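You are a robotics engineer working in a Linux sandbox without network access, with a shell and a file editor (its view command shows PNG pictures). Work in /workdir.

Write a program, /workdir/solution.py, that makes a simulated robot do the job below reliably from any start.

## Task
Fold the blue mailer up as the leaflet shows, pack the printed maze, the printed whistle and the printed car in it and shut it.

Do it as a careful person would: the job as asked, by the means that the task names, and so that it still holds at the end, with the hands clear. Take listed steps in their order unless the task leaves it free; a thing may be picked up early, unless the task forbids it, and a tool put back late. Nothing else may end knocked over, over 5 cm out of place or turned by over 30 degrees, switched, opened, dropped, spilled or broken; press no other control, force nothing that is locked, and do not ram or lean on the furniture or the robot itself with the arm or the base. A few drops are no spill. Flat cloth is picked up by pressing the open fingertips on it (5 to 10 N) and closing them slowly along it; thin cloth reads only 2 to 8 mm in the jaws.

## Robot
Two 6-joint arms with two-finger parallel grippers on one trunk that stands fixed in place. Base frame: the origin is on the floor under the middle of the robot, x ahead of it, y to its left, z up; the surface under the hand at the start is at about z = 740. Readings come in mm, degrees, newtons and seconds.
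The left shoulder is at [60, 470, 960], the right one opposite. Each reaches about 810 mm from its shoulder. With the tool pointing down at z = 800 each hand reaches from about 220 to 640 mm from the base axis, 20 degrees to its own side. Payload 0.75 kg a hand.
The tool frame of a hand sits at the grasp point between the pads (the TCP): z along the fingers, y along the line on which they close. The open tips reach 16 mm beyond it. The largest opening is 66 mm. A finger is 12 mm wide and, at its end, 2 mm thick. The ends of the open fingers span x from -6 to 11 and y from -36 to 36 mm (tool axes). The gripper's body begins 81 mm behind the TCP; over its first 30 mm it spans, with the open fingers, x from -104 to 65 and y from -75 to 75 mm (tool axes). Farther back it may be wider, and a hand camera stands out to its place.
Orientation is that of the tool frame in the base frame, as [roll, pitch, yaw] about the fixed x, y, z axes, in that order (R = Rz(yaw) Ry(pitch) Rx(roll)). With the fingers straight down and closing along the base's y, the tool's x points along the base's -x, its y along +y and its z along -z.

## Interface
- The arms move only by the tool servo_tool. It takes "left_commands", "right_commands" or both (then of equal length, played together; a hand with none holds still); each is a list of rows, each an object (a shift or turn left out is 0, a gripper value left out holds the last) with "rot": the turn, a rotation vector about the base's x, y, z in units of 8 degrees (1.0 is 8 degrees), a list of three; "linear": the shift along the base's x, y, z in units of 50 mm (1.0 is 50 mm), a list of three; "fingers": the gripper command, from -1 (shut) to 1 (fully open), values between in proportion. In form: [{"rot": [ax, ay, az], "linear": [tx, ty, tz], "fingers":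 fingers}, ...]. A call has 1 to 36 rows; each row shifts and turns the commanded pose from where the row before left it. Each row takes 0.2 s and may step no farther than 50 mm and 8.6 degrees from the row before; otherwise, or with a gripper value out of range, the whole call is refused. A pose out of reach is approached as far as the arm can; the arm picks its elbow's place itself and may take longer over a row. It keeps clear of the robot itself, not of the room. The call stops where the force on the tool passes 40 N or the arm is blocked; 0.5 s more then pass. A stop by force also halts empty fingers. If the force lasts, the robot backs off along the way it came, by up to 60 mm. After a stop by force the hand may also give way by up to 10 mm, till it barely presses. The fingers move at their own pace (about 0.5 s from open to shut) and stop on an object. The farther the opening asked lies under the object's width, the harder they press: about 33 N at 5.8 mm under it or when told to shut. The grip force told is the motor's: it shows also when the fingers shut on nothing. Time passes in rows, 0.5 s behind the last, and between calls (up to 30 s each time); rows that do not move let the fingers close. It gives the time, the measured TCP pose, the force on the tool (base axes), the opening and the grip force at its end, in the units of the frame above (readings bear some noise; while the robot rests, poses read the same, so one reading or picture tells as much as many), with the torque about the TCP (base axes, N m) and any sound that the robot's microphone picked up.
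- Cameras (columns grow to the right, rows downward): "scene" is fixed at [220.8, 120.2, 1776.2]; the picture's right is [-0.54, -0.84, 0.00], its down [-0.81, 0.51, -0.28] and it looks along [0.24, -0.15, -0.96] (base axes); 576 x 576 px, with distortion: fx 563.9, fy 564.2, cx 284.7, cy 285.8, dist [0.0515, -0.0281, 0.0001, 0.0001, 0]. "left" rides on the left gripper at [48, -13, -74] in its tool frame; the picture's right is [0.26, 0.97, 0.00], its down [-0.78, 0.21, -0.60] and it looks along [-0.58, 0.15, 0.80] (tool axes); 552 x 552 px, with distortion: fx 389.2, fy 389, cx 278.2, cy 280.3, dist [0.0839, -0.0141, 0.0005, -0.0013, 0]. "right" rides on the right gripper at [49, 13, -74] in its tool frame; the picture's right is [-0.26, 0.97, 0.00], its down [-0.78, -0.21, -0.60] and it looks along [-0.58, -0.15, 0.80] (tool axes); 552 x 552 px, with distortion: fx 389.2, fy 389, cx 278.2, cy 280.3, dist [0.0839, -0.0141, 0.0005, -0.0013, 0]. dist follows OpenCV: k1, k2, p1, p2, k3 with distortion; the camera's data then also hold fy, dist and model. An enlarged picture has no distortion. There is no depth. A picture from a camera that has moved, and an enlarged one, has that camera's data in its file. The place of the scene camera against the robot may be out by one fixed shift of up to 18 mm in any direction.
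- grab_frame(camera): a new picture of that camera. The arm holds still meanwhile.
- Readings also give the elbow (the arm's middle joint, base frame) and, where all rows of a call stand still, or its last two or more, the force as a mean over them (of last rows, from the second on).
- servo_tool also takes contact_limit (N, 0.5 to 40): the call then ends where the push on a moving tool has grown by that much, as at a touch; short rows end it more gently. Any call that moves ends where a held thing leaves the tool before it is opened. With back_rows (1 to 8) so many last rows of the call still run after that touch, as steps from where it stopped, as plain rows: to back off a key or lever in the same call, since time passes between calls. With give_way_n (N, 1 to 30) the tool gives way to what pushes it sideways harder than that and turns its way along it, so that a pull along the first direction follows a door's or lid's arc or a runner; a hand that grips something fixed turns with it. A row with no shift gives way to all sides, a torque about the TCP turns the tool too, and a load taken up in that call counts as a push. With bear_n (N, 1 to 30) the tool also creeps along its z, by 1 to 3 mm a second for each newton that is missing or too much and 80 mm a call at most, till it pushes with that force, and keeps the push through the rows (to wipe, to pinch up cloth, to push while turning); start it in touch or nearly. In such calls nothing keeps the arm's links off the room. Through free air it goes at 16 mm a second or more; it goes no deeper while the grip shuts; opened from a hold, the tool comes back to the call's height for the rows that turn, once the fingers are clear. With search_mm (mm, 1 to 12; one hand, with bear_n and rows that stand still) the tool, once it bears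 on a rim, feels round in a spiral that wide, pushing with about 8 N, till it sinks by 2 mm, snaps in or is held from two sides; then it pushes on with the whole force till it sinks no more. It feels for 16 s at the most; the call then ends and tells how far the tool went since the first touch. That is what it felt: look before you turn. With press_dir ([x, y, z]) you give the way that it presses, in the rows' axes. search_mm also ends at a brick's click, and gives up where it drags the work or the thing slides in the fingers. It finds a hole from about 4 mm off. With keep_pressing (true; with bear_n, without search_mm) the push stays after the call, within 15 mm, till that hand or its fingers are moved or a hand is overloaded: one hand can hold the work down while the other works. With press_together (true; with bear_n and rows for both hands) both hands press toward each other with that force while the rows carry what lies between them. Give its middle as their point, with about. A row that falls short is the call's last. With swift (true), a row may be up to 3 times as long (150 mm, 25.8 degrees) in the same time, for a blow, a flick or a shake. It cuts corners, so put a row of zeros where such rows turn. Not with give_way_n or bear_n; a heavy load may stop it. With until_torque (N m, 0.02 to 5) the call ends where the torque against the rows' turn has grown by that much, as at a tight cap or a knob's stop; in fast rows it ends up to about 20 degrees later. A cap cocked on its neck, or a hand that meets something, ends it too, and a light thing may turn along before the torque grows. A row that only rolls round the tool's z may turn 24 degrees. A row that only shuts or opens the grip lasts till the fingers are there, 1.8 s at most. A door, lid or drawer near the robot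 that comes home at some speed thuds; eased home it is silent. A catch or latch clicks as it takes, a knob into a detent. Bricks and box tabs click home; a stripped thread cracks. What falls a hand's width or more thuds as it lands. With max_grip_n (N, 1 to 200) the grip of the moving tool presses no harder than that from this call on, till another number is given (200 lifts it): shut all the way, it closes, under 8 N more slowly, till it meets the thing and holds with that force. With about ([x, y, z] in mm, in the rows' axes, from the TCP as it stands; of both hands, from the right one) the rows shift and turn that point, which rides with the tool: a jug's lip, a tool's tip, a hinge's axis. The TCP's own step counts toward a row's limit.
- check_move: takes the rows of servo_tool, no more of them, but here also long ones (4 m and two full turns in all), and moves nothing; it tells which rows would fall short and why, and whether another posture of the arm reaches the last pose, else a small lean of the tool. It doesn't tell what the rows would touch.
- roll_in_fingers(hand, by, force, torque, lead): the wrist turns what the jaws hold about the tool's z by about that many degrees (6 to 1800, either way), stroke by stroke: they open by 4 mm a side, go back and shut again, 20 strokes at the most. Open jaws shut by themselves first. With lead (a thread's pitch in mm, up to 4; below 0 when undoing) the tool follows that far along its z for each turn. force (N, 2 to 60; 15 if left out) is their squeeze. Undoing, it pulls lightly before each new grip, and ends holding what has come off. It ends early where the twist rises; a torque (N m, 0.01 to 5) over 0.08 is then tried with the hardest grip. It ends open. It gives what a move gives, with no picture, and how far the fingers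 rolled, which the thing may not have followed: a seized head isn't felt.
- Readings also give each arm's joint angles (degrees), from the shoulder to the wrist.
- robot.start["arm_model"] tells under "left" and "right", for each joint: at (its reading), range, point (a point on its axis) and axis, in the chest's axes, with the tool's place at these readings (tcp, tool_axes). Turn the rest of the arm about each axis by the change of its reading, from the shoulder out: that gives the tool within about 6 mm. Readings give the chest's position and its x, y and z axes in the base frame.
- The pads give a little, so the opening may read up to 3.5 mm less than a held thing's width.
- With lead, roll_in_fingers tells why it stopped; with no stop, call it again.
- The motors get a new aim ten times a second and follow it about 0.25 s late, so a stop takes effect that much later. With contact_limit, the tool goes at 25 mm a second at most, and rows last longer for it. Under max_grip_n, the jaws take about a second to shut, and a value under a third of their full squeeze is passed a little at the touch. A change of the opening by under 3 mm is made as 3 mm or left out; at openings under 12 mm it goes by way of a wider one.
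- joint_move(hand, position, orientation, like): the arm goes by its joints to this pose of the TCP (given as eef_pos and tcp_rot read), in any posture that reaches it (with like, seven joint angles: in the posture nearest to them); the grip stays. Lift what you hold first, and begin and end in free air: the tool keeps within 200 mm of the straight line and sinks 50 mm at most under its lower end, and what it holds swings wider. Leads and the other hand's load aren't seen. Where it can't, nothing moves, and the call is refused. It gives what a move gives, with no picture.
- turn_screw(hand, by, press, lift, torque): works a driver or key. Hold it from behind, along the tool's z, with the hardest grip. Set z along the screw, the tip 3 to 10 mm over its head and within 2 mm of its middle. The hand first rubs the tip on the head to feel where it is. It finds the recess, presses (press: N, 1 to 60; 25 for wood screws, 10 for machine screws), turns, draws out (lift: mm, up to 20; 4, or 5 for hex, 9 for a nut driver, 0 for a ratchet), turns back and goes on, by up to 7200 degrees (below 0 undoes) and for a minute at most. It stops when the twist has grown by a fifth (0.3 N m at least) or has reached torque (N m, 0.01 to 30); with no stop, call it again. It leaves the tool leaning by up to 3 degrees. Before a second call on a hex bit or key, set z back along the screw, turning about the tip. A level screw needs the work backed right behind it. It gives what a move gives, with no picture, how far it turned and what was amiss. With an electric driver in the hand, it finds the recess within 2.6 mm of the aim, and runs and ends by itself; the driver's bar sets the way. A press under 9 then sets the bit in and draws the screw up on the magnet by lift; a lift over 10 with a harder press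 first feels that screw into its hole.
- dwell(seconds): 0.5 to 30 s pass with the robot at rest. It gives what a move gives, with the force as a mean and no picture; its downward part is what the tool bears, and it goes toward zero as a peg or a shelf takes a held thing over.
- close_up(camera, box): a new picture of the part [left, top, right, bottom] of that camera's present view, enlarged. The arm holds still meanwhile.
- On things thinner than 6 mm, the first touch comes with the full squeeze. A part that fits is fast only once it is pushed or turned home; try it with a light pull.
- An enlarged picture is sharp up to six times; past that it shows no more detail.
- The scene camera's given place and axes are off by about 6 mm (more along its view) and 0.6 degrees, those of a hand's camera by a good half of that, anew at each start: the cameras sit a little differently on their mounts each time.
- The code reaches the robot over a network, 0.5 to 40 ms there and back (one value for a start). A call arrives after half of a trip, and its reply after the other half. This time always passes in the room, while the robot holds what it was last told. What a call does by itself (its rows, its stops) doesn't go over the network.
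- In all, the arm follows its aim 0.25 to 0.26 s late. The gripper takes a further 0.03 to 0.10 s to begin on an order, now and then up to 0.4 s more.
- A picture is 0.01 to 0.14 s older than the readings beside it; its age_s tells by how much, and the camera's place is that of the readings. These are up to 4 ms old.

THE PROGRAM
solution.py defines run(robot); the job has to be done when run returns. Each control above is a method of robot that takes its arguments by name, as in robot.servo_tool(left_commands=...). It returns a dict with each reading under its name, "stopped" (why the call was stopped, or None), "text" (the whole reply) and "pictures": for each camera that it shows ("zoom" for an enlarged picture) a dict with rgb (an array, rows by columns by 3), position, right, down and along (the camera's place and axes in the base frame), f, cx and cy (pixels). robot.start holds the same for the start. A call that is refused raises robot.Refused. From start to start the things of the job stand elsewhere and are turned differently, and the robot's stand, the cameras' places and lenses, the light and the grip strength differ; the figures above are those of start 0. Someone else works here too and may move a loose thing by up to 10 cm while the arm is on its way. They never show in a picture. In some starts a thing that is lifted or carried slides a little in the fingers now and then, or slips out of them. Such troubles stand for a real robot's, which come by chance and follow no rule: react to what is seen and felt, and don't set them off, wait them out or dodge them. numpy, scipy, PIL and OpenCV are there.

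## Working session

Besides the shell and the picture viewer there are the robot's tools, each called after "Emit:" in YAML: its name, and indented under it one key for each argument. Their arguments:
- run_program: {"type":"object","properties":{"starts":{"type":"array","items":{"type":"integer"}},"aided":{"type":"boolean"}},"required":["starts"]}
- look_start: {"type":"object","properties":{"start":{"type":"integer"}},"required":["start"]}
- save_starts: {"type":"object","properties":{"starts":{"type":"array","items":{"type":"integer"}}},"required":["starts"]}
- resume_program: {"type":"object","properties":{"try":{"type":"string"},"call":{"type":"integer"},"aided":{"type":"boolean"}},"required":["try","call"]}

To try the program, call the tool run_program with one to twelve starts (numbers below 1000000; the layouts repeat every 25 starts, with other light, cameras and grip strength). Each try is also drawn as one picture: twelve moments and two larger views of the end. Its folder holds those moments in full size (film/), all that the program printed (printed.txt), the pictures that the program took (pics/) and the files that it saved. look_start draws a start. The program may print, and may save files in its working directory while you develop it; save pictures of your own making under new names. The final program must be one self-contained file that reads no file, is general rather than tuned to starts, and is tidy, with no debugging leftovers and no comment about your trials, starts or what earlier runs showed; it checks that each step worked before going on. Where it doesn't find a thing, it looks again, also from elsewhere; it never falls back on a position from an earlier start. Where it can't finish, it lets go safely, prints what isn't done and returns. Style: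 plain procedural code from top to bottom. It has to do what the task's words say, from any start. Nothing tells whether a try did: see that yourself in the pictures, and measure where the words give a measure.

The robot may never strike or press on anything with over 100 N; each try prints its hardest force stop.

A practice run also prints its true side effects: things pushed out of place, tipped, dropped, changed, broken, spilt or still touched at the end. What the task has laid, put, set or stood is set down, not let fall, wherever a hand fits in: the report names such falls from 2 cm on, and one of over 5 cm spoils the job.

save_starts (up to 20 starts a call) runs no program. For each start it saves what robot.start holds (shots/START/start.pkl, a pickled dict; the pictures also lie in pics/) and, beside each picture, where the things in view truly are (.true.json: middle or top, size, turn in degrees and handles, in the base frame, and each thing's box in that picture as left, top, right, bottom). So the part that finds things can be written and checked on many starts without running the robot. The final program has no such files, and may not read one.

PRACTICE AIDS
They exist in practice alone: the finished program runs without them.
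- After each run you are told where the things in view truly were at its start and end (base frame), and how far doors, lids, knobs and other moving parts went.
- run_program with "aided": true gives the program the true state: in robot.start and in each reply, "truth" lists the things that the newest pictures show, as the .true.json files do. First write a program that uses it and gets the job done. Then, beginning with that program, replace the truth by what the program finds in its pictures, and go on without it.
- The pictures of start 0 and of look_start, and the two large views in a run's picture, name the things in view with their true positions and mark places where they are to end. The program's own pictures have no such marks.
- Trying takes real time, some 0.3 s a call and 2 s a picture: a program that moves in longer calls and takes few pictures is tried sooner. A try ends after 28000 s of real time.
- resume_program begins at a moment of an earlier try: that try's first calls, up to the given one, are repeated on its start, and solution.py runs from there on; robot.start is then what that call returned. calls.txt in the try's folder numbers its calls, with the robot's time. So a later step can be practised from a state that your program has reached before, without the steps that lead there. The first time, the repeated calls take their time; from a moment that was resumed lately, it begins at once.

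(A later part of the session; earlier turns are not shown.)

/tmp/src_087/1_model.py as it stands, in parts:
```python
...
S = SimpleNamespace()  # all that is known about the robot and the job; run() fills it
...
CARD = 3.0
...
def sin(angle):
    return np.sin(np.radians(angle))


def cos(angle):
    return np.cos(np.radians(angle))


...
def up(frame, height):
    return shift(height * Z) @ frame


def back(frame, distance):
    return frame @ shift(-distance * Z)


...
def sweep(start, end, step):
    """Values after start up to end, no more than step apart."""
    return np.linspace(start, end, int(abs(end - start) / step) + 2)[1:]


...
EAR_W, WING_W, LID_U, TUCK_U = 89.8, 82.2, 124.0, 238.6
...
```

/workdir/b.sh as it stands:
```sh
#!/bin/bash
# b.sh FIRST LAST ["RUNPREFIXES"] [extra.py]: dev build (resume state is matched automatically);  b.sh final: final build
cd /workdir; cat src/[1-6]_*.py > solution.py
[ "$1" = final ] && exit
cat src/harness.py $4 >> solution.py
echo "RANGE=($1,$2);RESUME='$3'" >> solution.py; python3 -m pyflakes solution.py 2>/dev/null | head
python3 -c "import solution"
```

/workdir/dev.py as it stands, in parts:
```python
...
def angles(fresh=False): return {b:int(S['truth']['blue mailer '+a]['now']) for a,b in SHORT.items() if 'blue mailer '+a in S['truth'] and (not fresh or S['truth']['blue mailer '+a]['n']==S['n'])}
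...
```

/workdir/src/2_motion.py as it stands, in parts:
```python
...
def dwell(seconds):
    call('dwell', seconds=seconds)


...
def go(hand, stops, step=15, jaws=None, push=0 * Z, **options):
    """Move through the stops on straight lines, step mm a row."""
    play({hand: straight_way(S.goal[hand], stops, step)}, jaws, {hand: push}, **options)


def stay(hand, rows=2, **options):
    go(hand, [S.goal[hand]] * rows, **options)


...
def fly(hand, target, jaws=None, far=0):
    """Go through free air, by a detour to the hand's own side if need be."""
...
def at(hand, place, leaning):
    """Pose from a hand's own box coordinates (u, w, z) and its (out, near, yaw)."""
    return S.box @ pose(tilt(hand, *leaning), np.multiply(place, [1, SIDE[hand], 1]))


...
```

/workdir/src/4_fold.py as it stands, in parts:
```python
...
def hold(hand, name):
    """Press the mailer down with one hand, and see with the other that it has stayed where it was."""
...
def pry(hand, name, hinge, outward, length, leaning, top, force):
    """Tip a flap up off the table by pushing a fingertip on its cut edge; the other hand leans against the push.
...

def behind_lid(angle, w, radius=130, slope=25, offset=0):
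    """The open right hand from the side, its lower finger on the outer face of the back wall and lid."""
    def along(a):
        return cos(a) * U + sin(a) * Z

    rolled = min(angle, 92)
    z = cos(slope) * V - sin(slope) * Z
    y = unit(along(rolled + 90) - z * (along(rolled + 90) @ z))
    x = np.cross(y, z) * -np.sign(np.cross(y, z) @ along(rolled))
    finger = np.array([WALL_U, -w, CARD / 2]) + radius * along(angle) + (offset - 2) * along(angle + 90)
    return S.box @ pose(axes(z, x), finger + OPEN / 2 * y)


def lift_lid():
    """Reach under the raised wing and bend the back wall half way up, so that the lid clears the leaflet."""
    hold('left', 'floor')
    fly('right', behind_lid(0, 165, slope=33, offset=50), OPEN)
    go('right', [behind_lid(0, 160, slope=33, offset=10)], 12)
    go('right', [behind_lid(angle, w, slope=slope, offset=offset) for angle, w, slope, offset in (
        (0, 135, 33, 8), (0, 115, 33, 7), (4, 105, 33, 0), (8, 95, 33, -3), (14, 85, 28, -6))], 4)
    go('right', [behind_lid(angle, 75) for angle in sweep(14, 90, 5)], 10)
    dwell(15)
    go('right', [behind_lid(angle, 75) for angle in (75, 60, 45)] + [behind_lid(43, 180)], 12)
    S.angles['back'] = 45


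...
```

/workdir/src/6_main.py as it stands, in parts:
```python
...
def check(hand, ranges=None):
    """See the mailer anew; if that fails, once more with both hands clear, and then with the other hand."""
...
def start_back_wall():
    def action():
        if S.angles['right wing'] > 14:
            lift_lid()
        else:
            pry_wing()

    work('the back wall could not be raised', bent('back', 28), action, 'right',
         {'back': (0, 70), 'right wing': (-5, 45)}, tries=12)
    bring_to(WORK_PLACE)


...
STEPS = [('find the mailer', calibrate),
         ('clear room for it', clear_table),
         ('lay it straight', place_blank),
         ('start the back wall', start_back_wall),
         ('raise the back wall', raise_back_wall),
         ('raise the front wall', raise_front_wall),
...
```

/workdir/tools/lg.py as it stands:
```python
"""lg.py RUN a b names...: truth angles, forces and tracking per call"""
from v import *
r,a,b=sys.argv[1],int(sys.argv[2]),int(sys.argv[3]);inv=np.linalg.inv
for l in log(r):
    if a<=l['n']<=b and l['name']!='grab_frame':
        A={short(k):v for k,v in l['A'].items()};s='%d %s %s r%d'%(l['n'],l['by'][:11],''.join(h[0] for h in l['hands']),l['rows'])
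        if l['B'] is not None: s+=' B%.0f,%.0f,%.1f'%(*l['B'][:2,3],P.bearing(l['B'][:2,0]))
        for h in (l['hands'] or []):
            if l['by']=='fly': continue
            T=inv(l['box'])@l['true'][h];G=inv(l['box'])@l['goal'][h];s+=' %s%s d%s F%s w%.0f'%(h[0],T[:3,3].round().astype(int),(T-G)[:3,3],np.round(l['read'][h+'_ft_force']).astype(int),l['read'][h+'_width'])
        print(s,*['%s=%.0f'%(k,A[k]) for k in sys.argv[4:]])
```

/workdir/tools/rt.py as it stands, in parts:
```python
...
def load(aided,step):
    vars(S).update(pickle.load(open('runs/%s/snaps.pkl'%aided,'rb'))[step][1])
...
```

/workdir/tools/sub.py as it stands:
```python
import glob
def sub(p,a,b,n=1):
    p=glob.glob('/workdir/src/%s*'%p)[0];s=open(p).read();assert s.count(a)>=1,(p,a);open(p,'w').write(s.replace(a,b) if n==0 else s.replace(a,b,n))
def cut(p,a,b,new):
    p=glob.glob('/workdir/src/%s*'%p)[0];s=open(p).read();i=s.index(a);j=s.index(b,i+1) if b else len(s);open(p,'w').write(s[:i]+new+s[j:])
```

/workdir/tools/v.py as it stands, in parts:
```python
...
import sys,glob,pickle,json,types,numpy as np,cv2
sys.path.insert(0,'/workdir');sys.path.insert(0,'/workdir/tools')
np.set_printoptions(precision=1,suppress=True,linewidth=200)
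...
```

```bash
cd /workdir && python3 - <<'E'
import sys
sys.path.insert(0,'/workdir/tools')
from sub import *
sub('4','''def behind_lid(angle''','''def press_wing():
    """Press the right wing flat if it is too steep to lift the lid by; it springs part of the way back."""
    hold('left', 'lid')
    arc = [at('right', (195, WING_W + 42 * cos(a), CARD + 42 * sin(a)), (8, 0, 180)) for a in sweep(90, 0, 10)]
    fly('right', up(arc[0], 50), 0)
    go('right', arc, 8)
    stay('right', push=-4 * Z)
    dwell(6)
    go('right', [up(arc[-1], 80)])
    S.angles['right wing'] = 22


def behind_lid(angle''')
sub('6','''        if S.angles['right wing'] > 14:
            lift_lid()''','''        if S.angles['right wing'] > 35:
            press_wing()
        elif S.angles['right wing'] > 14:
            lift_lid()''')
sub('6',"'right wing': (-5, 45)}, tries=12)","'right wing': (-5, 70)}, tries=12)")
E
cat > exp/x5.py <<'E'
def pry_wing():
    hold('left', 'lid')
    pry('right', 'right wing', (195, WING_W, 0), V, 56.5, (8, 0, 180), 60, 10)
_pw=press_wing
def press_wing():
    S.goes['x']+=1
    if S.goes['x']==1: lift_lid()
    else: _pw()
E
sed -n '/^def sweep/,/^def /p' src/*.py; cat src/harness.py | head -120; python3 - <<'E'
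import pickle
s=pickle.load(open('/workdir/runs/104_start39887/snaps.pkl','rb'))
print({k:v[0] for k,v in s.items()})
E
```

```text
def sweep(start, end, step):
    """Values after start up to end, no more than step apart."""
    return np.linspace(start, end, int(abs(end - start) / step) + 2)[1:]


# ---------------------------------------------------------------- the mailer as hinged panels

WALL_U, WALL_W, HEIGHT = 59.0, 93.2, 65.0  # hinges of the walls, and their height
EAR_W, WING_W, LID_U, TUCK_U = 89.8, 82.2, 124.0, 238.6
EAR = [(62.2, 89.8), (62.2, 141.5), (66, 145.5), (106.5, 145.5), (120.5, 120.5), (122.8, 89.8)]
WING = [(126.7, 82.2), (128.5, 90), (139, 109), (149, 120), (166, 132), (176, 138.7), (213.5, 138.7), (233, 82.2)]
SLOT = [(19.4, 84.6), (44.3, 84.6), (44.3, 89.5), (19.4, 89.5)]


def ring(corners, flip_u=1, flip_v=1):


# ======== dev harness
import sys,pickle,copy,time,traceback;sys.path.insert(0,'/workdir')
import dev as _d
np.set_printoptions(precision=1,suppress=True,linewidth=220)
H=SimpleNamespace(n=0,out=None,log=[],snaps={},views=[],shown={},t0=time.time(),near={})
_d.S.update(truth={},n=0)
def say(*a):
    if H.out is None: H.out=open('out.txt','w')
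    print(*a,file=H.out,flush=True)
def _short(n):
    p=n.split()
    if p[0] not in SIDE: return n
    return {'front ear':'earF','back ear':'earB'}.get(' '.join(p[1:]),p[1])+p[0][0].upper()
def _truth():
    if 'blue mailer' not in _d.S['truth']: return None,{}
    A=_d.ang();return _d.box(),{n:A.get(_short(n),0) for n in NAMES[1:]}
_call=call
def call(control,**k):
    o=_call(control,**k);H.n+=1;_d.S['n']=H.n;_d.note(o);B,A=_truth()
    if o.get('heard'): say('   ',H.n,'heard',o['heard'])
    if o.get('stopped'): say('   ',H.n,'STOP',o['stopped'],[f.name for f in traceback.extract_stack() if f.name not in('call','play','go')][-2:])
    hs=[h for h in SIDE if h+'_commands' in k]
    H.log.append(dict(n=H.n,name=control,by=[f.name for f in traceback.extract_stack()[:-1] if f.name not in('call','play','go','stay','<lambda>','wrapped','dwell')][-1],hands=hs,rows=len(k[hs[0]+'_commands']) if hs else 0,B=B,A=A,
        read={a:b for a,b in S.reading.items() if a not in('pictures','truth','arm_model')},goal=dict(S.goal),cmd=dict(S.command),drift=dict(S.drift),off=dict(S.offsets),true={h:true_pose(h) for h in SIDE},box=getattr(S,'box',None),
        toys={a[8:]:(t['centre'],t.get('yaw'),t.get('tilt')) for a,t in _d.S['truth'].items() if a.startswith('printed')},age={a[12:]:H.n-t['n'] for a,t in _d.S['truth'].items()}))
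    return o
_play=play
def play(ways,jaws=None,pushes=None,**k):
    by=[f.name for f in traceback.extract_stack() if f.name not in('play','go','stay')][-1]
    if by!='fly' and hasattr(S,'box'):
        from coll import clear
        F={_short(n):T for n,T in zip(NAMES,panel_frames(S.box,_truth()[1] or S.angles))};bad={}
        for h,w in ways.items():
            for m in range(len(w)-1,-1,-3):
                g=OTHER[h];T=ways[g][min(m,len(ways[g])-1)] if g in ways else S.goal[g]
                if not reachable(h,w[m]): say('    UNREACHABLE',by,h,w[m][:3,3],inverse(h,w[m]));break
                for a,b in clear(h,inverse(h,w[m]),opening(h),inverse(g,T),opening(g),F).items():
                    if b<(8 if 'other' in a or 'trunk' in a else 4): bad[h[0]+'.'+a]=min(b,bad.get(h[0]+'.'+a,99))
        if bad: say('    close',H.n+1,by,' '.join('%s=%.0f'%kv for kv in bad.items()))
    return _play(ways,jaws,pushes,**k)
_track=track
def track(views,ranges):
    before=(S.box,dict(S.angles));t=time.time();ok=_track(views,ranges);B,A=_truth();q=fit_quality(views,S.box,S.angles);txt=''
    H.views.append(dict(n=H.n,ns=[v.n for v in views],before=before,ranges=ranges,cams=[v.camera for v in views],B=B,A=A,after=(S.box,dict(S.angles))))
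    for n in NAMES[1:]:
        a=S.angles[n];b=A.get(n,a)
        if abs(b-H.shown.get(n,0))>1.5 or abs(a-b)>3.5: txt+=' %s=%.0f'%(_short(n),a)+('(%.0f)'%b if abs(a-b)>1.5 else '');H.shown[n]=b
    e=' e%.0f,%.0f,%.1f'%(*(inv(B)@S.box)[:2,3],bearing((inv(B)@S.box)[:2,0])) if B is not None else ''
    say('  ',H.n,'see' if ok else 'LOST','%.2f'%q[0],'%.0f,%.0f,%.1f'%(*S.box[:2,3],bearing(S.box[:2,0]))+e+txt);return ok
_hv=hand_view
def hand_view(h):
    v=_hv(h);v.n=H.n;return v
def _wrap(name,after=None):
    f=globals()[name]
    def wrapped(*a,**k):
        n=H.n
        if after is None: H.snaps['c%d'%n]=_snap();say(n,name,*[x for x in a if isinstance(x,(str,int))])
        try: r=f(*a,**k)
        except Setback as e: say('    SETBACK',H.n,name,e);raise
        if after: after(r,*a)
        return r
    globals()[name]=wrapped
for _n in 'drag pull pry_wing lift_lid fold_back pry_front lift_front fold_front fold_ear straighten flatten_wing pry_side lift_side roll_side latch_side fold_tuck fold_wing close_lid reseat_lid set_aside pack recover'.split(): _wrap(_n)
_wrap('look',lambda *a:0)
_wrap('solve_calibration',lambda r,s:say('  cal misfit %.2f'%r,[len(v) for v in s.values()],*[S.offsets[h] for h in SIDE]))
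def _toy(r,name):
    t=_d.S['truth'].get('printed '+name);say('  ',H.n,name,r.place.round(),'%.0f'%r.heading,np.round(r.size),*([t['centre'],t['yaw'],t.get('tilt')] if t else []))
_wrap('find_toy',_toy)
def _snap():
    return (H.n,dict(copy.deepcopy({k:({a:b for a,b in v.items() if a not in('pictures','truth')} if k=='reading' else v) for k,v in vars(S).items() if k not in('robot','bare_view')}),bare_view=S.bare_view),copy.deepcopy(_d.S['truth']))
def run(robot):
    first,last=RANGE
    if RESUME:
        import glob
        f=lambda r:np.r_[r['left_eef_pos'],r['right_eef_pos'],r['left_joint angles'],r['right_joint angles'],r['clock']]
        C=[(norm(f(v[1]['reading'])-f(robot.start)),d,str(k),v) for p in RESUME.split() for d in glob.glob('/workdir/runs/%s*/snaps.pkl'%p) for k,v in pickle.load(open(d,'rb')).items()]
        m,d,k,(n,st,tr)=min(C,key=lambda c:c[:3]);say('resumed',d.split('/')[-2],k,'mismatch %.1f'%m)
        vars(S).update(dict(push={},unsure=set(),carrying=False,goes=Counter()));vars(S).update(st);S.given_mount=S.mount;S.robot=robot;H.n=n;_d.S.update(truth=tr,n=n);H.shown=dict(S.angles)
    else: _d.note(robot.start);begin(robot)
    try:
        for i in range(first,last+1):
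            H.snaps[i]=_snap()
            say('== step',i,'call',H.n,'t %.0f real %.0f'%(S.reading['clock'],time.time()-H.t0))
            if i<min(last,len(STEPS)): STEPS[i][1]()
        print('ok')
    except (GiveUp,Setback) as e: say('GIVEUP',e);print('Not done:',e)
    except Exception: say(traceback.format_exc()[-900:]);print('crash')
    finally:
        pickle.dump(H.snaps,open('snaps.pkl','wb'));pickle.dump(H.log,open('log.pkl','wb'));pickle.dump(H.views,open('views.pkl','wb'))
{0: 2, 1: 42, 'c42': 42, 'c59': 59, 'c74': 74, 2: 90, 'c94': 94, 'c113': 113, 3: 132, 'c132': 132, 'c157': 157, 'c180': 180, 4: 201}
```

```bash
cd /workdir && sed -i "s/'drag pull pry_wing lift_lid/'drag pull pry_wing press_wing lift_lid/" src/harness.py && ./b.sh 3 4 "104" exp/x5.py
```

```text
(no output)
```

Emit:
resume_program:
  try: "104_start39887"
  call: 132
  aided: true

```text
start 39887: the program ran to its end; ended at 468 s after 79 calls; force stops 0; side effects: none; picture: runs/105_start39887/film.png
truly, at the start (base frame, mm): blue mailer middle [303.0, -90.0, 741.0], turned -52.0 degrees; printed maze middle [410.0, 249.0, 748.0], turned -173.0 degrees; blue mailer inside top [306.0, -88.0, 743.0], turned -52.0 degrees; printed whistle middle [606.0, 103.0, 748.0], turned -78.0 degrees; printed car middle [505.0, 205.0, 749.0], turned 166.0 degrees; transfer tape middle [285.0, 230.0, 750.0], turned -99.0 degrees; blue mailer left lid wing middle [380.0, 106.0, 741.0], turned to 0.0 degrees (shut 90.0, open 0.0); blue mailer back wall middle [375.0, -33.0, 741.0], turned to -0.0 degrees (shut 90.0, open 0.0); blue mailer right outer wall middle [381.0, -189.0, 741.0], turned to -0.0 degrees (shut 90.0, open 0.0); blue mailer left back ear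 middle [301.0, 57.0, 741.0], turned to 0.0 degrees (shut 90.0, open 0.0); blue mailer front wall middle [231.0, -147.0, 741.0], turned to 0.0 degrees (shut 90.0, open 0.0); blue mailer right back ear middle [446.0, -126.0, 741.0], turned to 0.0 degrees (shut 90.0, open 0.0); blue mailer right wall top middle [403.0, -217.0, 741.0], turned to 0.0 degrees (shut 90.0, open 0.0); blue mailer right front ear middle [304.0, -237.0, 741.0], turned to -0.0 degrees (shut 90.0, open 0.0); blue mailer left outer wall middle [225.0, 8.0, 741.0], turned to -0.0 degrees (shut 90.0, open 0.0); blue mailer tuck flap middle [513.0, 76.0, 741.0], turned to -0.0 degrees (shut 90.0, open 0.0)
truly, at the end (base frame, mm): blue mailer middle [391.0, -112.0, 742.0], turned -89.0 degrees; printed maze middle [376.0, 344.0, 748.0], turned -155.0 degrees; blue mailer inside top [395.0, -112.0, 743.0], turned -89.0 degrees; printed whistle middle [548.0, 343.0, 748.0], turned 8.0 degrees; printed car middle [456.0, 341.0, 749.0], turned -155.0 degrees; blue mailer right wall top middle [395.0, -274.0, 742.0], turned to 0.5 degrees (shut 90.0, open 0.0); blue mailer right outer wall middle [394.0, -238.0, 742.0], turned to 0.0 degrees (shut 90.0, open 0.0); blue mailer right inner wall middle [396.0, -310.0, 742.0], turned to -0.0 degrees (shut 90.0, open 0.0); blue mailer right back ear middle [480.0, -227.0, 758.0], turned to 0.1 degrees (shut 90.0, open 0.0); blue mailer right front ear middle [304.0, -231.0, 742.0], turned to 0.0 degrees (shut 90.0, open 0.0); blue mailer right lid wing middle [550.0, -208.0, 819.0], turned to 44.3 degrees (shut 90.0, open 0.0); transfer tape middle [285.0, 230.0, 750.0], turned -99.0 degrees; blue mailer back wall middle [478.0, -111.0, 758.0], turned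 to 30.9 degrees (shut 90.0, open 0.0); blue mailer front wall middle [300.0, -115.0, 742.0], turned to 0.1 degrees (shut 90.0, open 0.0); blue mailer lid middle [556.0, -109.0, 804.0], turned to -0.6 degrees (shut 90.0, open 0.0); blue mailer tuck flap middle [630.0, -107.0, 847.0], turned to 0.0 degrees (shut 90.0, open 0.0)
truly, parts that move: blue mailer left lid wing turns from 90 (shut) to 0 (open) degrees: 0 at the start, -0.9 to 0.5 on the way, -0.9 at the end; blue mailer back wall turns from 90 (shut) to 0 (open) degrees: -0 at the start, -0.1 to 37.6 on the way, 30.9 at the end; blue mailer right outer wall turns from 90 (shut) to 0 (open) degrees: -0 at the start, -0.1 to 0.1 on the way, 0 at the end; blue mailer left back ear turns from 90 (shut) to 0 (open) degrees: 0 at the start, -0.1 to 0.2 on the way, 0.1 at the end; blue mailer front wall turns from 90 (shut) to 0 (open) degrees: 0 at the start, 0 to 0.1 on the way, 0.1 at the end; blue mailer right back ear turns from 90 (shut) to 0 (open) degrees: 0 at the start, -0.1 to 0.1 on the way, 0.1 at the end; blue mailer right wall top turns from 90 (shut) to 0 (open) degrees: 0 at the start, 0 to 0.5 on the way, 0.5 at the end; blue mailer right front ear turns from 90 (shut) to 0 (open) degrees: -0 at the start, -0 to -0 on the way, 0 at the end
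ok
```

```bash
cd /workdir && cat runs/105*/out.txt | cut -c1-200
```

```text
resumed 104_start39887 3 mismatch 0.3
== step 3 call 132 t 261 real 105
   144 see 0.94 299,-96,-1.8 e5,7,0.6
   157 see 0.92 300,-96,-1.2 e5,8,0.6 wingR=31
157 lift_lid
   170 see 0.93 300,-98,-1.2 e6,6,0.6
   180 see 0.93 303,-93,2.1 e5,7,0.6 back=22 wingR=40
180 lift_lid
   190 see 0.92 313,-85,11.3 e6,6,0.6 back=34 wingR=45
190 drag
   211 see 0.94 398,-104,1.8 e7,8,0.4 back=32
== step 4 call 211 t 468 real 232
```

```bash
cd /workdir && python3 tools/lg.py 105,39887 145 190 back wingR | grep -v "^[0-9]* \(fly\|bear\|hold\|retreat\)" | cut -c1-200; cat runs/104*/out.txt | cut -c1-200 | tail -32
```

```text
146 pry r r4 B293,-102,-2.3 r[ 191 -113   13] d[-4.2  0.3  0.2] F[-1  0  5] w66 back=-0 wingR=0
147 pry r r3 B293,-102,-2.3 r[ 191 -113    7] d[-4.1  0.1  2. ] F[-3 -2 10] w66 back=-0 wingR=0
148 pry r r2 B293,-102,-2.3 r[ 191 -113    7] d[-3.9 -0.   2.1] F[-2 -1 17] w66 back=-0 wingR=0
149 pry lr r7 B293,-102,-2.3 l[187  65   2] d[-2.9 -2.7 -0.3] F[ 0  9 23] w0 r[ 192 -104    7] d[-2.7 -0.2  0.3] F[-12 -18   5] w66 back=-0 wingR=-0
150 pry r r18 B294,-104,-1.8 r[193 -77  55] d[-1.7  0.2  1.4] F[-10 -14  12] w66 back=-0 wingR=59
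151 pry  r0 B294,-104,-1.8 back=-0 wingR=59
152 pry lr r1 B294,-104,-1.8 l[187  66   2] d[-2.5 -1.9 -0.6] F[ 5 -4 24] w0 r[194 -78  60] d[-1.   0.5  3.5] F[ 8  6 -4] w66 back=-0 wingR=31
153 pry r r8 B294,-104,-1.7 r[196 -92 114] d[1.2 0.1 4.5] F[-1  0 -5] w66 back=-0 wingR=31
172 lift_lid r r4 B294,-104,-1.7 r[ 190 -142   38] d[ 0.7 -0.1  0.9] F[-7 -2  4] w66 back=-0 wingR=31
173 lift_lid r r23 B295,-103,-1.1 r[182 -75  54] d[ 3.7 -4.9  0.8] F[ 2 -1  2] w66 back=4 wingR=51
174 lift_lid r r32 B298,-101,1.4 r[ 29 -76 132] d[ 1.4 -1.1  0.5] F[ 6  1 -5] w66 back=23 wingR=41
175 lift_lid  r0 B298,-101,1.4 back=23 wingR=40
176 lift_lid r r18 B298,-101,1.5 r[ 131 -170  112] d[-0.8 -0.2  2. ] F[ 5  1 -3] w66 back=23 wingR=40
182 lift_lid r r4 B298,-101,1.5 r[ 190 -142   38] d[ 0.7 -0.1  1.3] F[-7 -2  4] w66 back=22 wingR=40
183 lift_lid r r23 B306,-95,8.0 r[186 -78  59] d[ 7.5 -7.5  5.9] F[ 3 -4  2] w66 back=38 wingR=81
184 lift_lid r r32 B308,-92,10.8 r[ 28 -76 133] d[ 0.5 -0.7  1.7] F[ 7  0 -4] w66 back=34 wingR=45
185 lift_lid  r0 B308,-93,10.8 back=34 wingR=45
186 lift_lid r r18 B308,-93,10.8 r[ 130 -171  112] d[-1.5 -0.7  2.2] F[-4  0  2] w66 back=34 wingR=45
== step 0 call 2 t 3 real 2
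  cal misfit 0.42 [8, 8] [-0.9  0.3  0.1 -0.9  0.9 -0.6] [ 0.6 -0.2 -0.2  1.7 -3.  -2.5]
== step 1 call 42 t 111 real 72
42 set_aside car
   46 car [507. 215.] 167 [24. 52.] [505.0, 205.0, 749.0] 166.0 0
   59 car [455. 351.] 25 [24. 52.] [456.0, 341.0, 749.0] -155.0 0
59 set_aside whistle
   61 whistle [607. 127.] -61 [25. 51.] [606.0, 103.0, 748.0] -78.0 0
   74 whistle [535. 352.] 25 [25. 51.] [548.0, 343.0, 748.0] 8.0 0
74 set_aside maze
   76 maze [410. 257.] 97 [47. 47.] [410.0, 249.0, 748.0] -173.0 0
   89 maze [375. 351.] 115 [47. 47.] [376.0, 344.0, 748.0] -155.0 0
== step 2 call 90 t 193 real 113
   94 see 0.92 308,-84,39.0 e7,2,0.7
94 drag
   113 see 0.94 303,-108,3.5 e6,6,0.6
113 drag
   132 see 0.94 299,-96,-1.8 e5,6,0.6
== step 3 call 132 t 261 real 156
132 pry_wing
   144 see 0.94 299,-96,-1.8 e5,7,0.6
   157 see 0.90 300,-95,-1.4 e5,8,0.5 wingR=28
157 lift_lid
   170 see 0.93 300,-97,-1.4 e6,6,0.6
   180 see 0.90 303,-93,1.9 e5,7,0.8 back=46
180 drag
   201 see 0.87 403,-101,0.3 e8,7,0.5 back=42
== step 4 call 201 t 421 real 264
```

```bash
cd /workdir && cat > tools/ll.py <<'E'
"""ll.py PREFIXES: lift_lid results over runs"""
import sys,glob,pickle,numpy as np
sys.path.insert(0,'/workdir')
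np.set_printoptions(precision=0,suppress=True,linewidth=200)
inv=np.linalg.inv
for p in sys.argv[1:]:
  for d in sorted(glob.glob('/workdir/runs/%s*/log.pkl'%p)):
    L=pickle.load(open(d,'rb'));ix=[i for i,l in enumerate(L) if l['by']=='lift_lid']
    groups=[]
    for i in ix:
        if groups and i==groups[-1][-1]+1: groups[-1].append(i)
        else: groups.append([i])
    for g in groups:
        s=d.split('/')[-2]
        for i in g:
            l=L[i]
            s+=' | b%.0f w%.0f'%(l['A'].get('back',-1),l['A'].get('right wing',-1))
            if i==g[1]:
                T=inv(l['box'])@l['true']['right'];G=inv(l['box'])@l['goal']['right'];s+=' d%s F%s'%((T-G)[:3,3],l['read']['right_ft_force'])
        l=L[g[0]];print(s,'e',(inv(l['B'])@l['box'])[:3,3])
E
python3 tools/ll.py 08 09 10 | cut -c1-200
```

```text
080_start13 | b-0 w24 | b8 w29 d[ 1. -2. -1.] F[3.3, -1.1, -0.7] | b86 w25 | b88 w25 | b45 w25 e [ 0. -1.  0.]
080_start14 | b-0 w27 | b8 w32 d[ 2. -2. -1.] F[3.7, -0.6, -1.8] | b86 w28 | b87 w28 | b44 w28 e [-0.  1.  0.]
080_start15 | b-0 w30 | b7 w41 d[ 3. -4.  1.] F[1.1, -2.0, 1.3] | b88 w33 | b90 w32 | b46 w31 e [ 3. -0.  0.]
080_start16 | b-0 w24 | b7 w31 d[ 3. -3. -0.] F[1.3, -1.3, 1.2] | b84 w26 | b86 w26 | b44 w26 e [-1. -0.  0.]
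080_start17 | b-0 w28 | b7 w38 d[ 2. -5.  2.] F[2.6, -1.9, 2.0] | b86 w48 | b92 w31 | b47 w29 e [ 3. -2.  0.]
080_start19 | b-0 w30 | b6 w40 d[ 3. -4.  0.] F[3.5, -2.1, 2.5] | b82 w51 | b87 w48 | b44 w31 e [-2. -2.  0.]
080_start20 | b-0 w23 | b6 w29 d[ 4. -4.  1.] F[3.6, -0.1, -0.6] | b84 w24 | b86 w24 | b44 w24 e [-4.  1.  0.]
080_start21 | b-0 w25 | b8 w31 d[ 3. -3.  0.] F[3.9, -0.2, -1.1] | b85 w26 | b87 w26 | b44 w26 e [-0.  1.  0.]
080_start22 | b-0 w26 | b7 w32 d[ 2. -4. -2.] F[1.1, -1.8, 2.5] | b86 w28 | b87 w28 | b44 w27 e [0. 1. 0.]
080_start23 | b-0 w26 | b8 w31 d[ 4. -4.  0.] F[0.9, -0.7, 2.1] | b82 w27 | b85 w27 | b43 w27 e [5. 1. 0.]
080_start24 | b-0 w26 | b8 w31 d[ 2. -3.  2.] F[0.7, -1.0, 1.1] | b84 w28 | b86 w27 | b44 w27 e [-3.  3.  0.]
082_start11 | b-0 w25 | b8 w30 d[ 0. -3.  1.] F[0.8, -1.3, 0.8] | b86 w26 | b88 w26 | b45 w26 e [2. 2. 0.]
082_start14 | b-0 w31 | b8 w36 d[ 2. -1.  0.] F[2.6, -1.0, 0.6] | b86 w32 | b88 w32 | b45 w32 e [0. 1. 0.]
082_start15 | b-0 w30 | b7 w37 d[ 2. -3.  0.] F[2.0, -2.1, 1.3] | b88 w31 | b89 w31 | b46 w30 e [2. 0. 0.]
082_start17 | b-0 w28 | b8 w35 d[ 3. -4. -0.] F[3.8, -1.9, -0.3] | b87 w30 | b89 w30 | b45 w29 e [ 3. -2.  0.]
082_start18 | b-0 w29 | b7 w34 d[ 3. -5.  0.] F[4.3, -0.6, -0.3] | b85 w31 | b87 w31 | b44 w30 e [6. 6. 0.]
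082_start19 | b-0 w26 | b7 w32 d[ 3. -2. -0.] F[3.3, -2.1, 1.0] | b85 w28 | b86 w28 | b44 w27 e [-2. -1.  0.]
082_start20 | b-0 w26 | b6 w31 d[ 3. -3.  1.] F[3.7, 0.8, 0.1] | b87 w28 | b89 w28 | b46 w28 e [-4.  1.  0.]
082_start21 | b0 w22 | b7 w28 d[ 1. -2. -2.] F[4.5, -0.6, 2.1] | b86 w24 | b88 w24 | b45 w24 e [-1.  1.  0.]
082_start22 | b-0 w27 | b7 w34 d[ 2. -5. -0.] F[2.0, -2.3, 2.4] | b87 w29 | b88 w29 | b45 w28 e [1. 1. 0.]
082_start23 | b-0 w26 | b8 w31 d[ 2. -2. -2.] F[5.3, -0.6, -1.3] | b86 w27 | b87 w27 | b44 w27 e [5. 1. 0.]
082_start3 | b-0 w23 | b8 w29 d[ 3. -3. -1.] F[3.9, -0.9, 0.3] | b82 w24 | b85 w24 | b43 w24 e [-2. -1.  0.]
082_start5 | b-0 w27 | b7 w32 d[ 1. -4. -2.] F[4.3, -0.6, -1.5] | b87 w29 | b88 w29 | b45 w28 e [7. 1. 0.]
086_start25 | b0 w27 | b7 w33 d[ 2. -3.  1.] F[2.8, -0.5, 2.1] | b86 w29 | b87 w29 | b45 w28 e [ 5. -2.  0.]
086_start26 | b-0 w30 | b7 w37 d[ 3. -4.  1.] F[1.6, -3.1, 1.0] | b85 w31 | b86 w31 | b44 w30 e [ 1. -2.  0.]
086_start27 | b-0 w27 | b7 w32 d[ 2. -4.  0.] F[1.3, 0.1, 2.4] | b86 w29 | b87 w29 | b44 w28 e [-2. -1.  0.]
086_start29 | b-0 w26 | b0 w28 d[ 1. -0.  2.] F[4.0, 1.7, 0.3] | b-0 w28 | b-0 w28 | b-0 w26 e [2. 3. 0.]
086_start29 | b-0 w26 | b7 w33 d[ 1. -2. -1.] F[2.8, -1.0, -1.0] | b87 w29 | b88 w29 | b45 w28 e [2. 3. 0.]
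086_start31 | b-0 w28 | b7 w32 d[ 2. -5. -0.] F[0.1, -0.6, 1.7] | b85 w29 | b86 w29 | b44 w29 e [1. 4. 0.]
086_start32 | b-0 w28 | b7 w34 d[ 4. -2. -0.] F[1.9, -0.1, 1.8] | b86 w30 | b88 w30 | b45 w29 e [-5. -0.  0.]
086_start33 | b-0 w30 | b7 w35 d[ 3. -5.  1.] F[2.4, -1.6, -1.5] | b86 w32 | b88 w32 | b45 w31 e [10.  1.  0.]
086_start34 | b0 w24 | b8 w30 d[ 2. -3. -2.] F[3.0, -0.8, 0.7] | b86 w25 | b87 w25 | b44 w25 e [ 4. -1.  0.]
086_start35 | b0 w29 | b7 w33 d[ 2. -2.  2.] F[3.4, -1.0, 0.2] | b85 w30 | b87 w30 | b44 w30 e [-3.  2.  0.]
086_start37 | b-0 w28 | b6 w33 d[ 2. -3. -1.] F[2.5, -0.3, 1.7] | b87 w30 | b88 w30 | b45 w29 e [6. 6. 0.]
086_start38 | b0 w22 | b8 w28 d[ 1. -2. -1.] F[-1.2, -1.5, 2.1] | b85 w24 | b86 w24 | b44 w24 e [ 0. -1.  0.]
086_start40 | b0 w28 | b8 w33 d[ 2. -3. -0.] F[2.1, -1.3, 0.9] | b86 w29 | b87 w29 | b44 w29 e [ 2. -0.  0.]
087_start28 | b-0 w22 | b8 w28 d[ 0. -2. -3.] F[5.8, 0.1, -1.1] | b85 w23 | b87 w23 | b44 w23 e [-3. -0.  0.]
087_start30 | b-0 w25 | b8 w31 d[ 3. -3.  1.] F[4.2, 0.1, -1.6] | b86 w27 | b87 w27 | b44 w27 e [7. 0. 0.]
087_start36 | b-0 w25 | b8 w31 d[ 1. -3.  0.] F[4.3, -0.4, -0.3] | b85 w27 | b87 w27 | b44 w26 e [1. 2. 0.]
087_start39 | b-0 w26 | b8 w33 d[ 2. -5.  1.] F[3.2, -1.1, 1.3] | b87 w28 | b88 w28 | b45 w28 e [ 1. -1.  0.]
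087_start41 | b-0 w24 | b7 w30 d[ 2. -3. -1.] F[2.6, -1.1, 1.3] | b84 w25 | b86 w25 | b44 w25 e [-1. -1.  0.]
087_start42 | b-0 w25 | b8 w31 d[ 1. -3. -1.] F[2.5, -0.7, -0.1] | b84 w26 | b86 w26 | b44 w26 e [ 2. -3.  0.]
087_start43 | b-0 w24 | b8 w30 d[ 3. -2.  2.] F[2.7, -1.0, 1.5] | b85 w26 | b86 w26 | b44 w26 e [5. 4. 0.]
087_start44 | b-0 w27 | b7 w32 d[ 2. -3. -1.] F[4.6, 0.2, -0.3] | b85 w28 | b86 w28 | b44 w28 e [-3. -2.  0.]
087_start45 | b-0 w26 | b7 w31 d[ 2. -5.  1.] F[3.6, -0.6, 1.1] | b86 w27 | b88 w27 | b45 w27 e [-3.  1.  0.]
087_start46 | b-0 w27 | b6 w32 d[ 1. -4. -2.] F[4.2, 0.1, -1.0] | b86 w28 | b88 w28 | b45 w28 e [-1.  3.  0.]
087_start47 | b-0 w25 | b8 w30 d[-0. -4. -1.] F[1.2, -1.4, 1.5] | b85 w26 | b86 w26 | b44 w26 e [ 0. -0.  0.]
087_start48 | b-0 w26 | b8 w32 d[ 2. -1. -0.] F[0.8, -1.6, 2.1] | b86 w28 | b88 w28 | b45 w27 e [ 5. -0.  0.]
094_start10459 | b-0 w25 | b8 w31 d[ 1. -3. -1.] F[3.1, -1.7, -1.1] | b85 w26 | b86 w26 | b44 w26 e [ 4. -2.  0.]
094_start12561 | b-0 w27 | b7 w32 d[ 3. -3.  0.] F[4.9, -1.1, 0.0] | b85 w29 | b87 w29 | b44 w28 e [1. 3. 0.]
094_start13612 | b-0 w26 | b6 w32 d[ 1. -2. -1.] F[1.7, -1.3, 2.0] | b86 w28 | b88 w28 | b45 w27 e [6. 6. 0.]
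094_start14663 | b0 w27 | b7 w32 d[-0. -3. -1.] F[3.8, -2.1, 0.5] | b86 w28 | b88 w28 | b45 w28 e [ 1. -1.  0.]
094_start15714 | b-0 w26 | b8 w33 d[ 2. -4. -1.] F[3.8, -2.4, -0.3] | b86 w28 | b87 w28 | b45 w28 e [ 1. -1.  0.]
094_start2051 | b-0 w26 | b8 w32 d[ 1. -3.  1.] F[2.2, -0.3, 1.4] | b86 w27 | b87 w27 | b44 w27 e [ 1. -3.  0.]
094_start4153 | b-0 w22 | b8 w28 d[ 3. -2. -0.] F[2.9, -1.6, 0.7] | b85 w24 | b86 w23 | b44 w23 e [-3. -1.  0.]
094_start5204 | b-0 w26 | b8 w31 d[ 1. -2. -1.] F[1.3, -1.0, 1.2] | b86 w28 | b87 w28 | b44 w27 e [2. 4. 0.]
095_start12561 | b-0 w26 | b8 w30 d[ 2. -3.  0.] F[2.5, -0.1, -0.3] | b85 w27 | b87 w27 | b44 w27 e [0. 2. 0.]
095_start26 | b-0 w27 | b7 w33 d[ 3. -3. -0.] F[3.1, -0.9, 1.4] | b85 w29 | b87 w29 | b44 w28 e [ 1. -2.  0.]
095_start35 | b-0 w27 | b7 w32 d[ 2. -3.  1.] F[3.7, -0.8, 0.3] | b86 w29 | b88 w29 | b45 w28 e [-5.  2.  0.]
095_start37 | b-0 w27 | b7 w31 d[ 0. -2. -2.] F[1.8, -0.8, 1.2] | b86 w29 | b88 w29 | b45 w28 e [6. 7. 0.]
095_start40 | b-0 w30 | b8 w36 d[ 1. -4.  0.] F[2.2, -0.7, 1.6] | b85 w31 | b87 w31 | b44 w31 e [3. 1. 0.]
095_start44 | b-0 w27 | b7 w32 d[ 0. -3. -1.] F[3.1, -0.8, -0.6] | b85 w28 | b86 w28 | b44 w28 e [-2. -2.  0.]
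100_start24122 | b-0 w26 | b8 w32 d[ 3. -2.  1.] F[1.6, -0.6, 1.9] | b85 w27 | b86 w27 | b44 w27 e [1. 0. 0.]
100_start28326 | b-0 w25 | b8 w31 d[ 2. -2.  2.] F[3.2, -1.0, 0.3] | b85 w26 | b86 w26 | b44 w26 e [ 1. -3.  0.]
104_start39887 | b-0 w27 | b6 w34 d[ 2. -4. -0.] F[3.7, -1.8, 1.9] | b89 w29 | b90 w29 | b46 w28 e [6. 6. 0.]
105_start39887 | b-0 w31 | b4 w51 d[ 4. -5.  1.] F[1.8, -1.4, 1.8] | b23 w41 | b23 w40 | b23 w40 e [6. 6. 0.]
105_start39887 | b22 w40 | b38 w81 d[ 7. -8.  6.] F[2.7, -4.4, 1.7] | b34 w45 | b34 w45 | b34 w45 e [5. 7. 0.]
```

```bash
cd /workdir && python3 tools/lg.py 086,29 120 185 back wingR | grep -v "^[0-9]* \(fly\|bear\|hold\|retreat\)" | cut -c1-200; grep -n -B3 -A8 "lift_lid" runs/086_start29/out.txt | cut -c1-160 | head -30; sed -n '/^def play/,/^def go/p' src/2_motion.py
```

```text
133 pry r r4 B295,-110,1.1 r[ 194 -112   12] d[-1.5  1.1 -0.9] F[2 1 4] w66 back=-0 wingR=0
134 pry r r3 B295,-110,1.1 r[ 193 -112    4] d[-1.8  1.5 -0.4] F[2 1 3] w66 back=-0 wingR=0
135 pry r r2 B295,-110,1.1 r[ 193 -112    3] d[-2.1  0.9 -1.4] F[0 0 8] w66 back=-0 wingR=0
136 pry lr r7 B295,-110,1.1 l[187  66   4] d[-3.  -2.6 -0.4] F[ 8 -1 22] w0 r[ 193 -105    3] d[-2.2 -1.   0. ] F[ -7 -16   8] w66 back=-0 wingR=0
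137 pry r r14 B295,-110,1.3 r[194 -89  43] d[-1.4  1.2  3.8] F[ -5 -14   5] w66 back=-0 wingR=46
138 pry  r0 B295,-110,1.3 back=-0 wingR=52
139 pry lr r1 B295,-110,1.3 l[187  66   5] d[-3.2 -2.  -0.1] F[ 3 -5 23] w0 r[196 -92  46] d[1.  0.6 4.4] F[ 9  6 -3] w66 back=-0 wingR=26
140 pry r r7 B295,-110,1.3 r[ 195 -112   92] d[0.2 0.6 2.6] F[-1  0 -6] w66 back=-0 wingR=26
159 lift_lid r r4 B295,-110,1.3 r[ 189 -142   37] d[ 0.1  0.4 -0.3] F[-8 -2  4] w66 back=-0 wingR=26
160 lift_lid r r23 B289,-97,3.6 r[179 -70  55] d[ 0.5 -0.1  1.8] F[4 2 0] w66 back=0 wingR=28
161 lift_lid r r32 B281,-89,4.2 r[ 28 -74 132] d[0.  1.3 0.5] F[ 6  2 -4] w66 back=-0 wingR=28
162 lift_lid  r0 B281,-89,4.2 back=-0 wingR=28
163 lift_lid r r18 B281,-89,4.2 r[ 130 -169  108] d[-1.5  1.7 -1.9] F[-7  0  3] w66 back=-0 wingR=26
170 jump  r0 B281,-89,4.2 back=-0 wingR=26
183 drag lr r8 B301,-104,-1.2 l[ 93 117   4] d[3.2 1.8 0.4] F[-8  8 10] w0 r[  91 -120    2] d[ 1.5 -5.  -0.1] F[ 7  7 -1] w0 back=0 wingR=26
184 drag lr r6 B301,-105,-1.3 l[ 92 117  65] d[1.6 1.9 1.8] F[ 0  0 -5] w0 r[  90 -116   63] d[ 0.3 -1.4  0.4] F[ 0 -1 -7] w0 back=0 wingR=26
19-119 pry_wing
20-   131 see 0.94 297,-107,2.5 e2,3,1.5
21-   144 see 0.91 297,-108,2.8 e2,2,1.4 wingR=26
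22:144 lift_lid
23-   157 see 0.94 297,-107,2.8 e2,3,1.4
24-   167 see 0.93 282,-87,5.7 e1,2,1.5
25-167 drag
26-   189 see 0.94 303,-101,0.2 e2,4,1.6
27:189 lift_lid
28-   201 see 0.94 303,-101,0.1 e2,3,1.4
29-   211 see 0.90 306,-99,2.4 e2,3,1.4 back=45 wingR=28
30-211 drag
31-   232 see 0.94 396,-101,-0.2 e1,5,1.4 back=40
32-== step 4 call 232 t 505 real 303
33-232 fold_back
34-   244 see 0.93 397,-101,-0.2 e3,5,1.4
35-   253 see 0.88 395,-101,-0.4 e2,5,1.5 back=86 earBL=-11 earBR=-11 wingR=20
def play(ways, jaws=None, pushes=None, **options):
    """Run one pose a row with one hand or both. jaws: the opening, one for all rows or one for each."""
    for hand, way in ways.items():
        if not all(reachable(hand, tips) for tips in way):
            raise Setback('out of reach')
    count, pushes = max(len(way) for way in ways.values()), dict(pushes or {})
    ways = {hand: way + way[-1:] * (count - len(way)) for hand, way in ways.items()}
    widths = jaws if isinstance(jaws, list) else [jaws] * count
    working, first = list(ways), 0
    while first < count:
        part = slice(first, first + 36)
        rows = {hand + '_commands': servo_rows(hand, way[part], widths[part] if hand in working else [None] * 36,
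                                               pushes.get(hand, 0 * Z)) for hand, way in ways.items()}
        stopped = call('servo_tool', **rows, **options)['stopped']
        if not stopped:
            first += 36
            continue
        for hand in SIDE:  # a stop drops the commands of both hands
            q = inverse(hand, read_pose(hand))
            S.command[hand] = back(forward(hand, q + 0.75 * give(hand, q, 0 * Z)), TCP_TO_TIP)
            S.unsure.add(hand)
        row = re.search(r'row (\d+).*left the tool', stopped)
        if not row:
            S.goal = {hand: true_pose(hand) for hand in SIDE}
            raise Setback(stopped)
        first = min(first + int(row.group(1)), count - 1)  # card slipping between the fingers is no reason to halt
        for hand in set(SIDE) - set(ways):
            ways[hand], pushes[hand] = [S.goal[hand]] * count, S.push.get(hand, 0 * Z)


def go(hand, stops, step=15, jaws=None, push=0 * Z, **options):
```

```bash
cd /workdir && python3 - <<'E'
import sys
sys.path.insert(0,'/workdir/tools')
from sub import *
sub('4','''    """Reach under the raised wing and bend the back wall half way up, so that the lid clears the leaflet."""
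''','''    """Reach under the raised wing and bend the back wall half way up, so that the lid clears the leaflet.

    The fingertip stops just short of the wing's crease: pushed farther it can wedge there and shove the mailer.
    """
''')
sub('4','''    go('right', [behind_lid(angle, w, slope=slope, offset=offset) for angle, w, slope, offset in (
        (0, 135, 33, 8), (0, 115, 33, 7), (4, 105, 33, 0), (8, 95, 33, -3), (14, 85, 28, -6))], 4)
    go('right', [behind_lid(angle, 75) for angle in sweep(14, 90, 5)], 10)
    dwell(15)
    go('right', [behind_lid(angle, 75) for angle in (75, 60, 45)] + [behind_lid(43, 180)], 12)
''','''    go('right', [behind_lid(angle, w, slope=slope, offset=offset) for angle, w, slope, offset in (
        (0, 135, 33, 8), (0, 112, 33, 8), (4, 107, 33, 4), (14, 106, 28, 0))], 4)
    go('right', [behind_lid(angle, 106) for angle in sweep(14, 94, 5)], 10)
    dwell(15)
    go('right', [behind_lid(angle, 106) for angle in (75, 60, 45)] + [behind_lid(43, 180)], 12)
''')
E
cat > exp/x6.py <<'E'
def _once(*a,**k):
    lift_lid();check('right',{'back':(0,70),'right wing':(-5,70)})
STEPS[3]=('x',_once)
E
./b.sh 3 4 "104 105" exp/x6.py; sed -n '/^def fold_back/,/^def /p' src/4_fold.py
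```

```text
def fold_back():
    """Bend the back wall over the floor, so that it springs back to upright."""
    hold('left', 'inner wall')
    start, peak = S.angles['back'] - 8, next_peak('back', 148, 88)

    def place(angle, w=72):
        return behind_lid(angle, w, np.interp(angle, [50, 100], [130, 88]))

    fly('right', up(place(start, 190), 50), OPEN)
    go('right', [place(start, 180), place(start)], 12)
    go('right', [place(angle) for angle in sweep(start, peak, 5)], 12)
    dwell(25)
    go('right', [behind_lid(angle, 74, 88) for angle in sweep(peak, 82, 14)] + [behind_lid(82, 190, 88)], 12)
    S.angles['back'] = 88


def pry_front():
```

Emit:
resume_program:
  try: "105_start39887"
  call: 157
  aided: true

```text
start 39887: the program ran to its end; ended at 379 s after 23 calls; force stops 0; side effects: order box is still touched; picture: runs/106_start39887/film.png
truly, at the start (base frame, mm): blue mailer middle [303.0, -90.0, 741.0], turned -52.0 degrees; printed maze middle [410.0, 249.0, 748.0], turned -173.0 degrees; blue mailer inside top [306.0, -88.0, 743.0], turned -52.0 degrees; printed whistle middle [606.0, 103.0, 748.0], turned -78.0 degrees; printed car middle [505.0, 205.0, 749.0], turned 166.0 degrees; transfer tape middle [285.0, 230.0, 750.0], turned -99.0 degrees; blue mailer left lid wing middle [380.0, 106.0, 741.0], turned to 0.0 degrees (shut 90.0, open 0.0); blue mailer back wall middle [375.0, -33.0, 741.0], turned to -0.0 degrees (shut 90.0, open 0.0); blue mailer right outer wall middle [381.0, -189.0, 741.0], turned to -0.0 degrees (shut 90.0, open 0.0); blue mailer left back ear middle [301.0, 57.0, 741.0], turned to 0.0 degrees (shut 90.0, open 0.0); blue mailer front wall middle [231.0, -147.0, 741.0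], turned to 0.0 degrees (shut 90.0, open 0.0); blue mailer right back ear middle [446.0, -126.0, 741.0], turned to 0.0 degrees (shut 90.0, open 0.0); blue mailer right wall top middle [403.0, -217.0, 741.0], turned to 0.0 degrees (shut 90.0, open 0.0); blue mailer right front ear middle [304.0, -237.0, 741.0], turned to -0.0 degrees (shut 90.0, open 0.0); blue mailer left outer wall middle [225.0, 8.0, 741.0], turned to -0.0 degrees (shut 90.0, open 0.0); blue mailer tuck flap middle [513.0, 76.0, 741.0], turned to -0.0 degrees (shut 90.0, open 0.0)
truly, at the end (base frame, mm): blue mailer middle [294.0, -103.0, 741.0], turned -92.0 degrees; printed maze middle [376.0, 344.0, 748.0], turned -155.0 degrees; blue mailer inside top [298.0, -103.0, 743.0], turned -92.0 degrees; printed whistle middle [548.0, 343.0, 748.0], turned 8.0 degrees; printed car middle [456.0, 341.0, 749.0], turned -155.0 degrees; blue mailer left outer wall middle [298.0, 23.0, 742.0], turned to 0.0 degrees (shut 90.0, open 0.0); blue mailer front wall middle [202.0, -100.0, 742.0], turned to 0.1 degrees (shut 90.0, open 0.0); blue mailer left front ear middle [207.0, 16.0, 742.0], turned to 0.0 degrees (shut 90.0, open 0.0); blue mailer left wall top middle [299.0, 59.0, 742.0], turned to -0.0 degrees (shut 90.0, open 0.0); blue mailer back wall middle [385.0, -106.0, 742.0], turned to 0.1 degrees (shut 90.0, open 0.0); blue mailer left back ear middle [387.0, 11.0, 742.0], turned to 0.2 degrees (shut 90.0, open 0.0); blue mailer left inner wall middle [300.0, 94.0, 742.0], turned to -0.0 degrees (shut 90.0, open 0.0); blue mailer right front ear middle [200.0, -216.0, 742.0], turned to 0.0 degrees (shut 90.0, open 0.0); blue mailer right outer wall middle [290.0, -229.0, 742.0], turned to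 0.0 degrees (shut 90.0, open 0.0); blue mailer right back ear middle [380.0, -222.0, 742.0], turned to 0.1 degrees (shut 90.0, open 0.0); blue mailer right wall top middle [289.0, -264.0, 742.0], turned to -0.0 degrees (shut 90.0, open 0.0)
truly, parts that move: blue mailer left lid wing turns from 90 (shut) to 0 (open) degrees: 0 at the start, 0 to 0.5 on the way, 0.5 at the end; blue mailer back wall turns from 90 (shut) to 0 (open) degrees: -0 at the start, -0.1 to 4.7 on the way, 0.1 at the end; blue mailer right outer wall turns from 90 (shut) to 0 (open) degrees: -0 at the start, -0 to -0 on the way, 0 at the end; blue mailer left back ear turns from 90 (shut) to 0 (open) degrees: 0 at the start, 0 to 0.2 on the way, 0.2 at the end; blue mailer front wall turns from 90 (shut) to 0 (open) degrees: 0 at the start, 0 to 0.1 on the way, 0.1 at the end; blue mailer right back ear turns from 90 (shut) to 0 (open) degrees: 0 at the start, 0 to 0.1 on the way, 0.1 at the end; blue mailer right wall top turns from 90 (shut) to 0 (open) degrees: 0 at the start, 0 to 0 on the way, -0 at the end; blue mailer right front ear turns from 90 (shut) to 0 (open) degrees: -0 at the start, -0 to -0 on the way, 0 at the end
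ok
```

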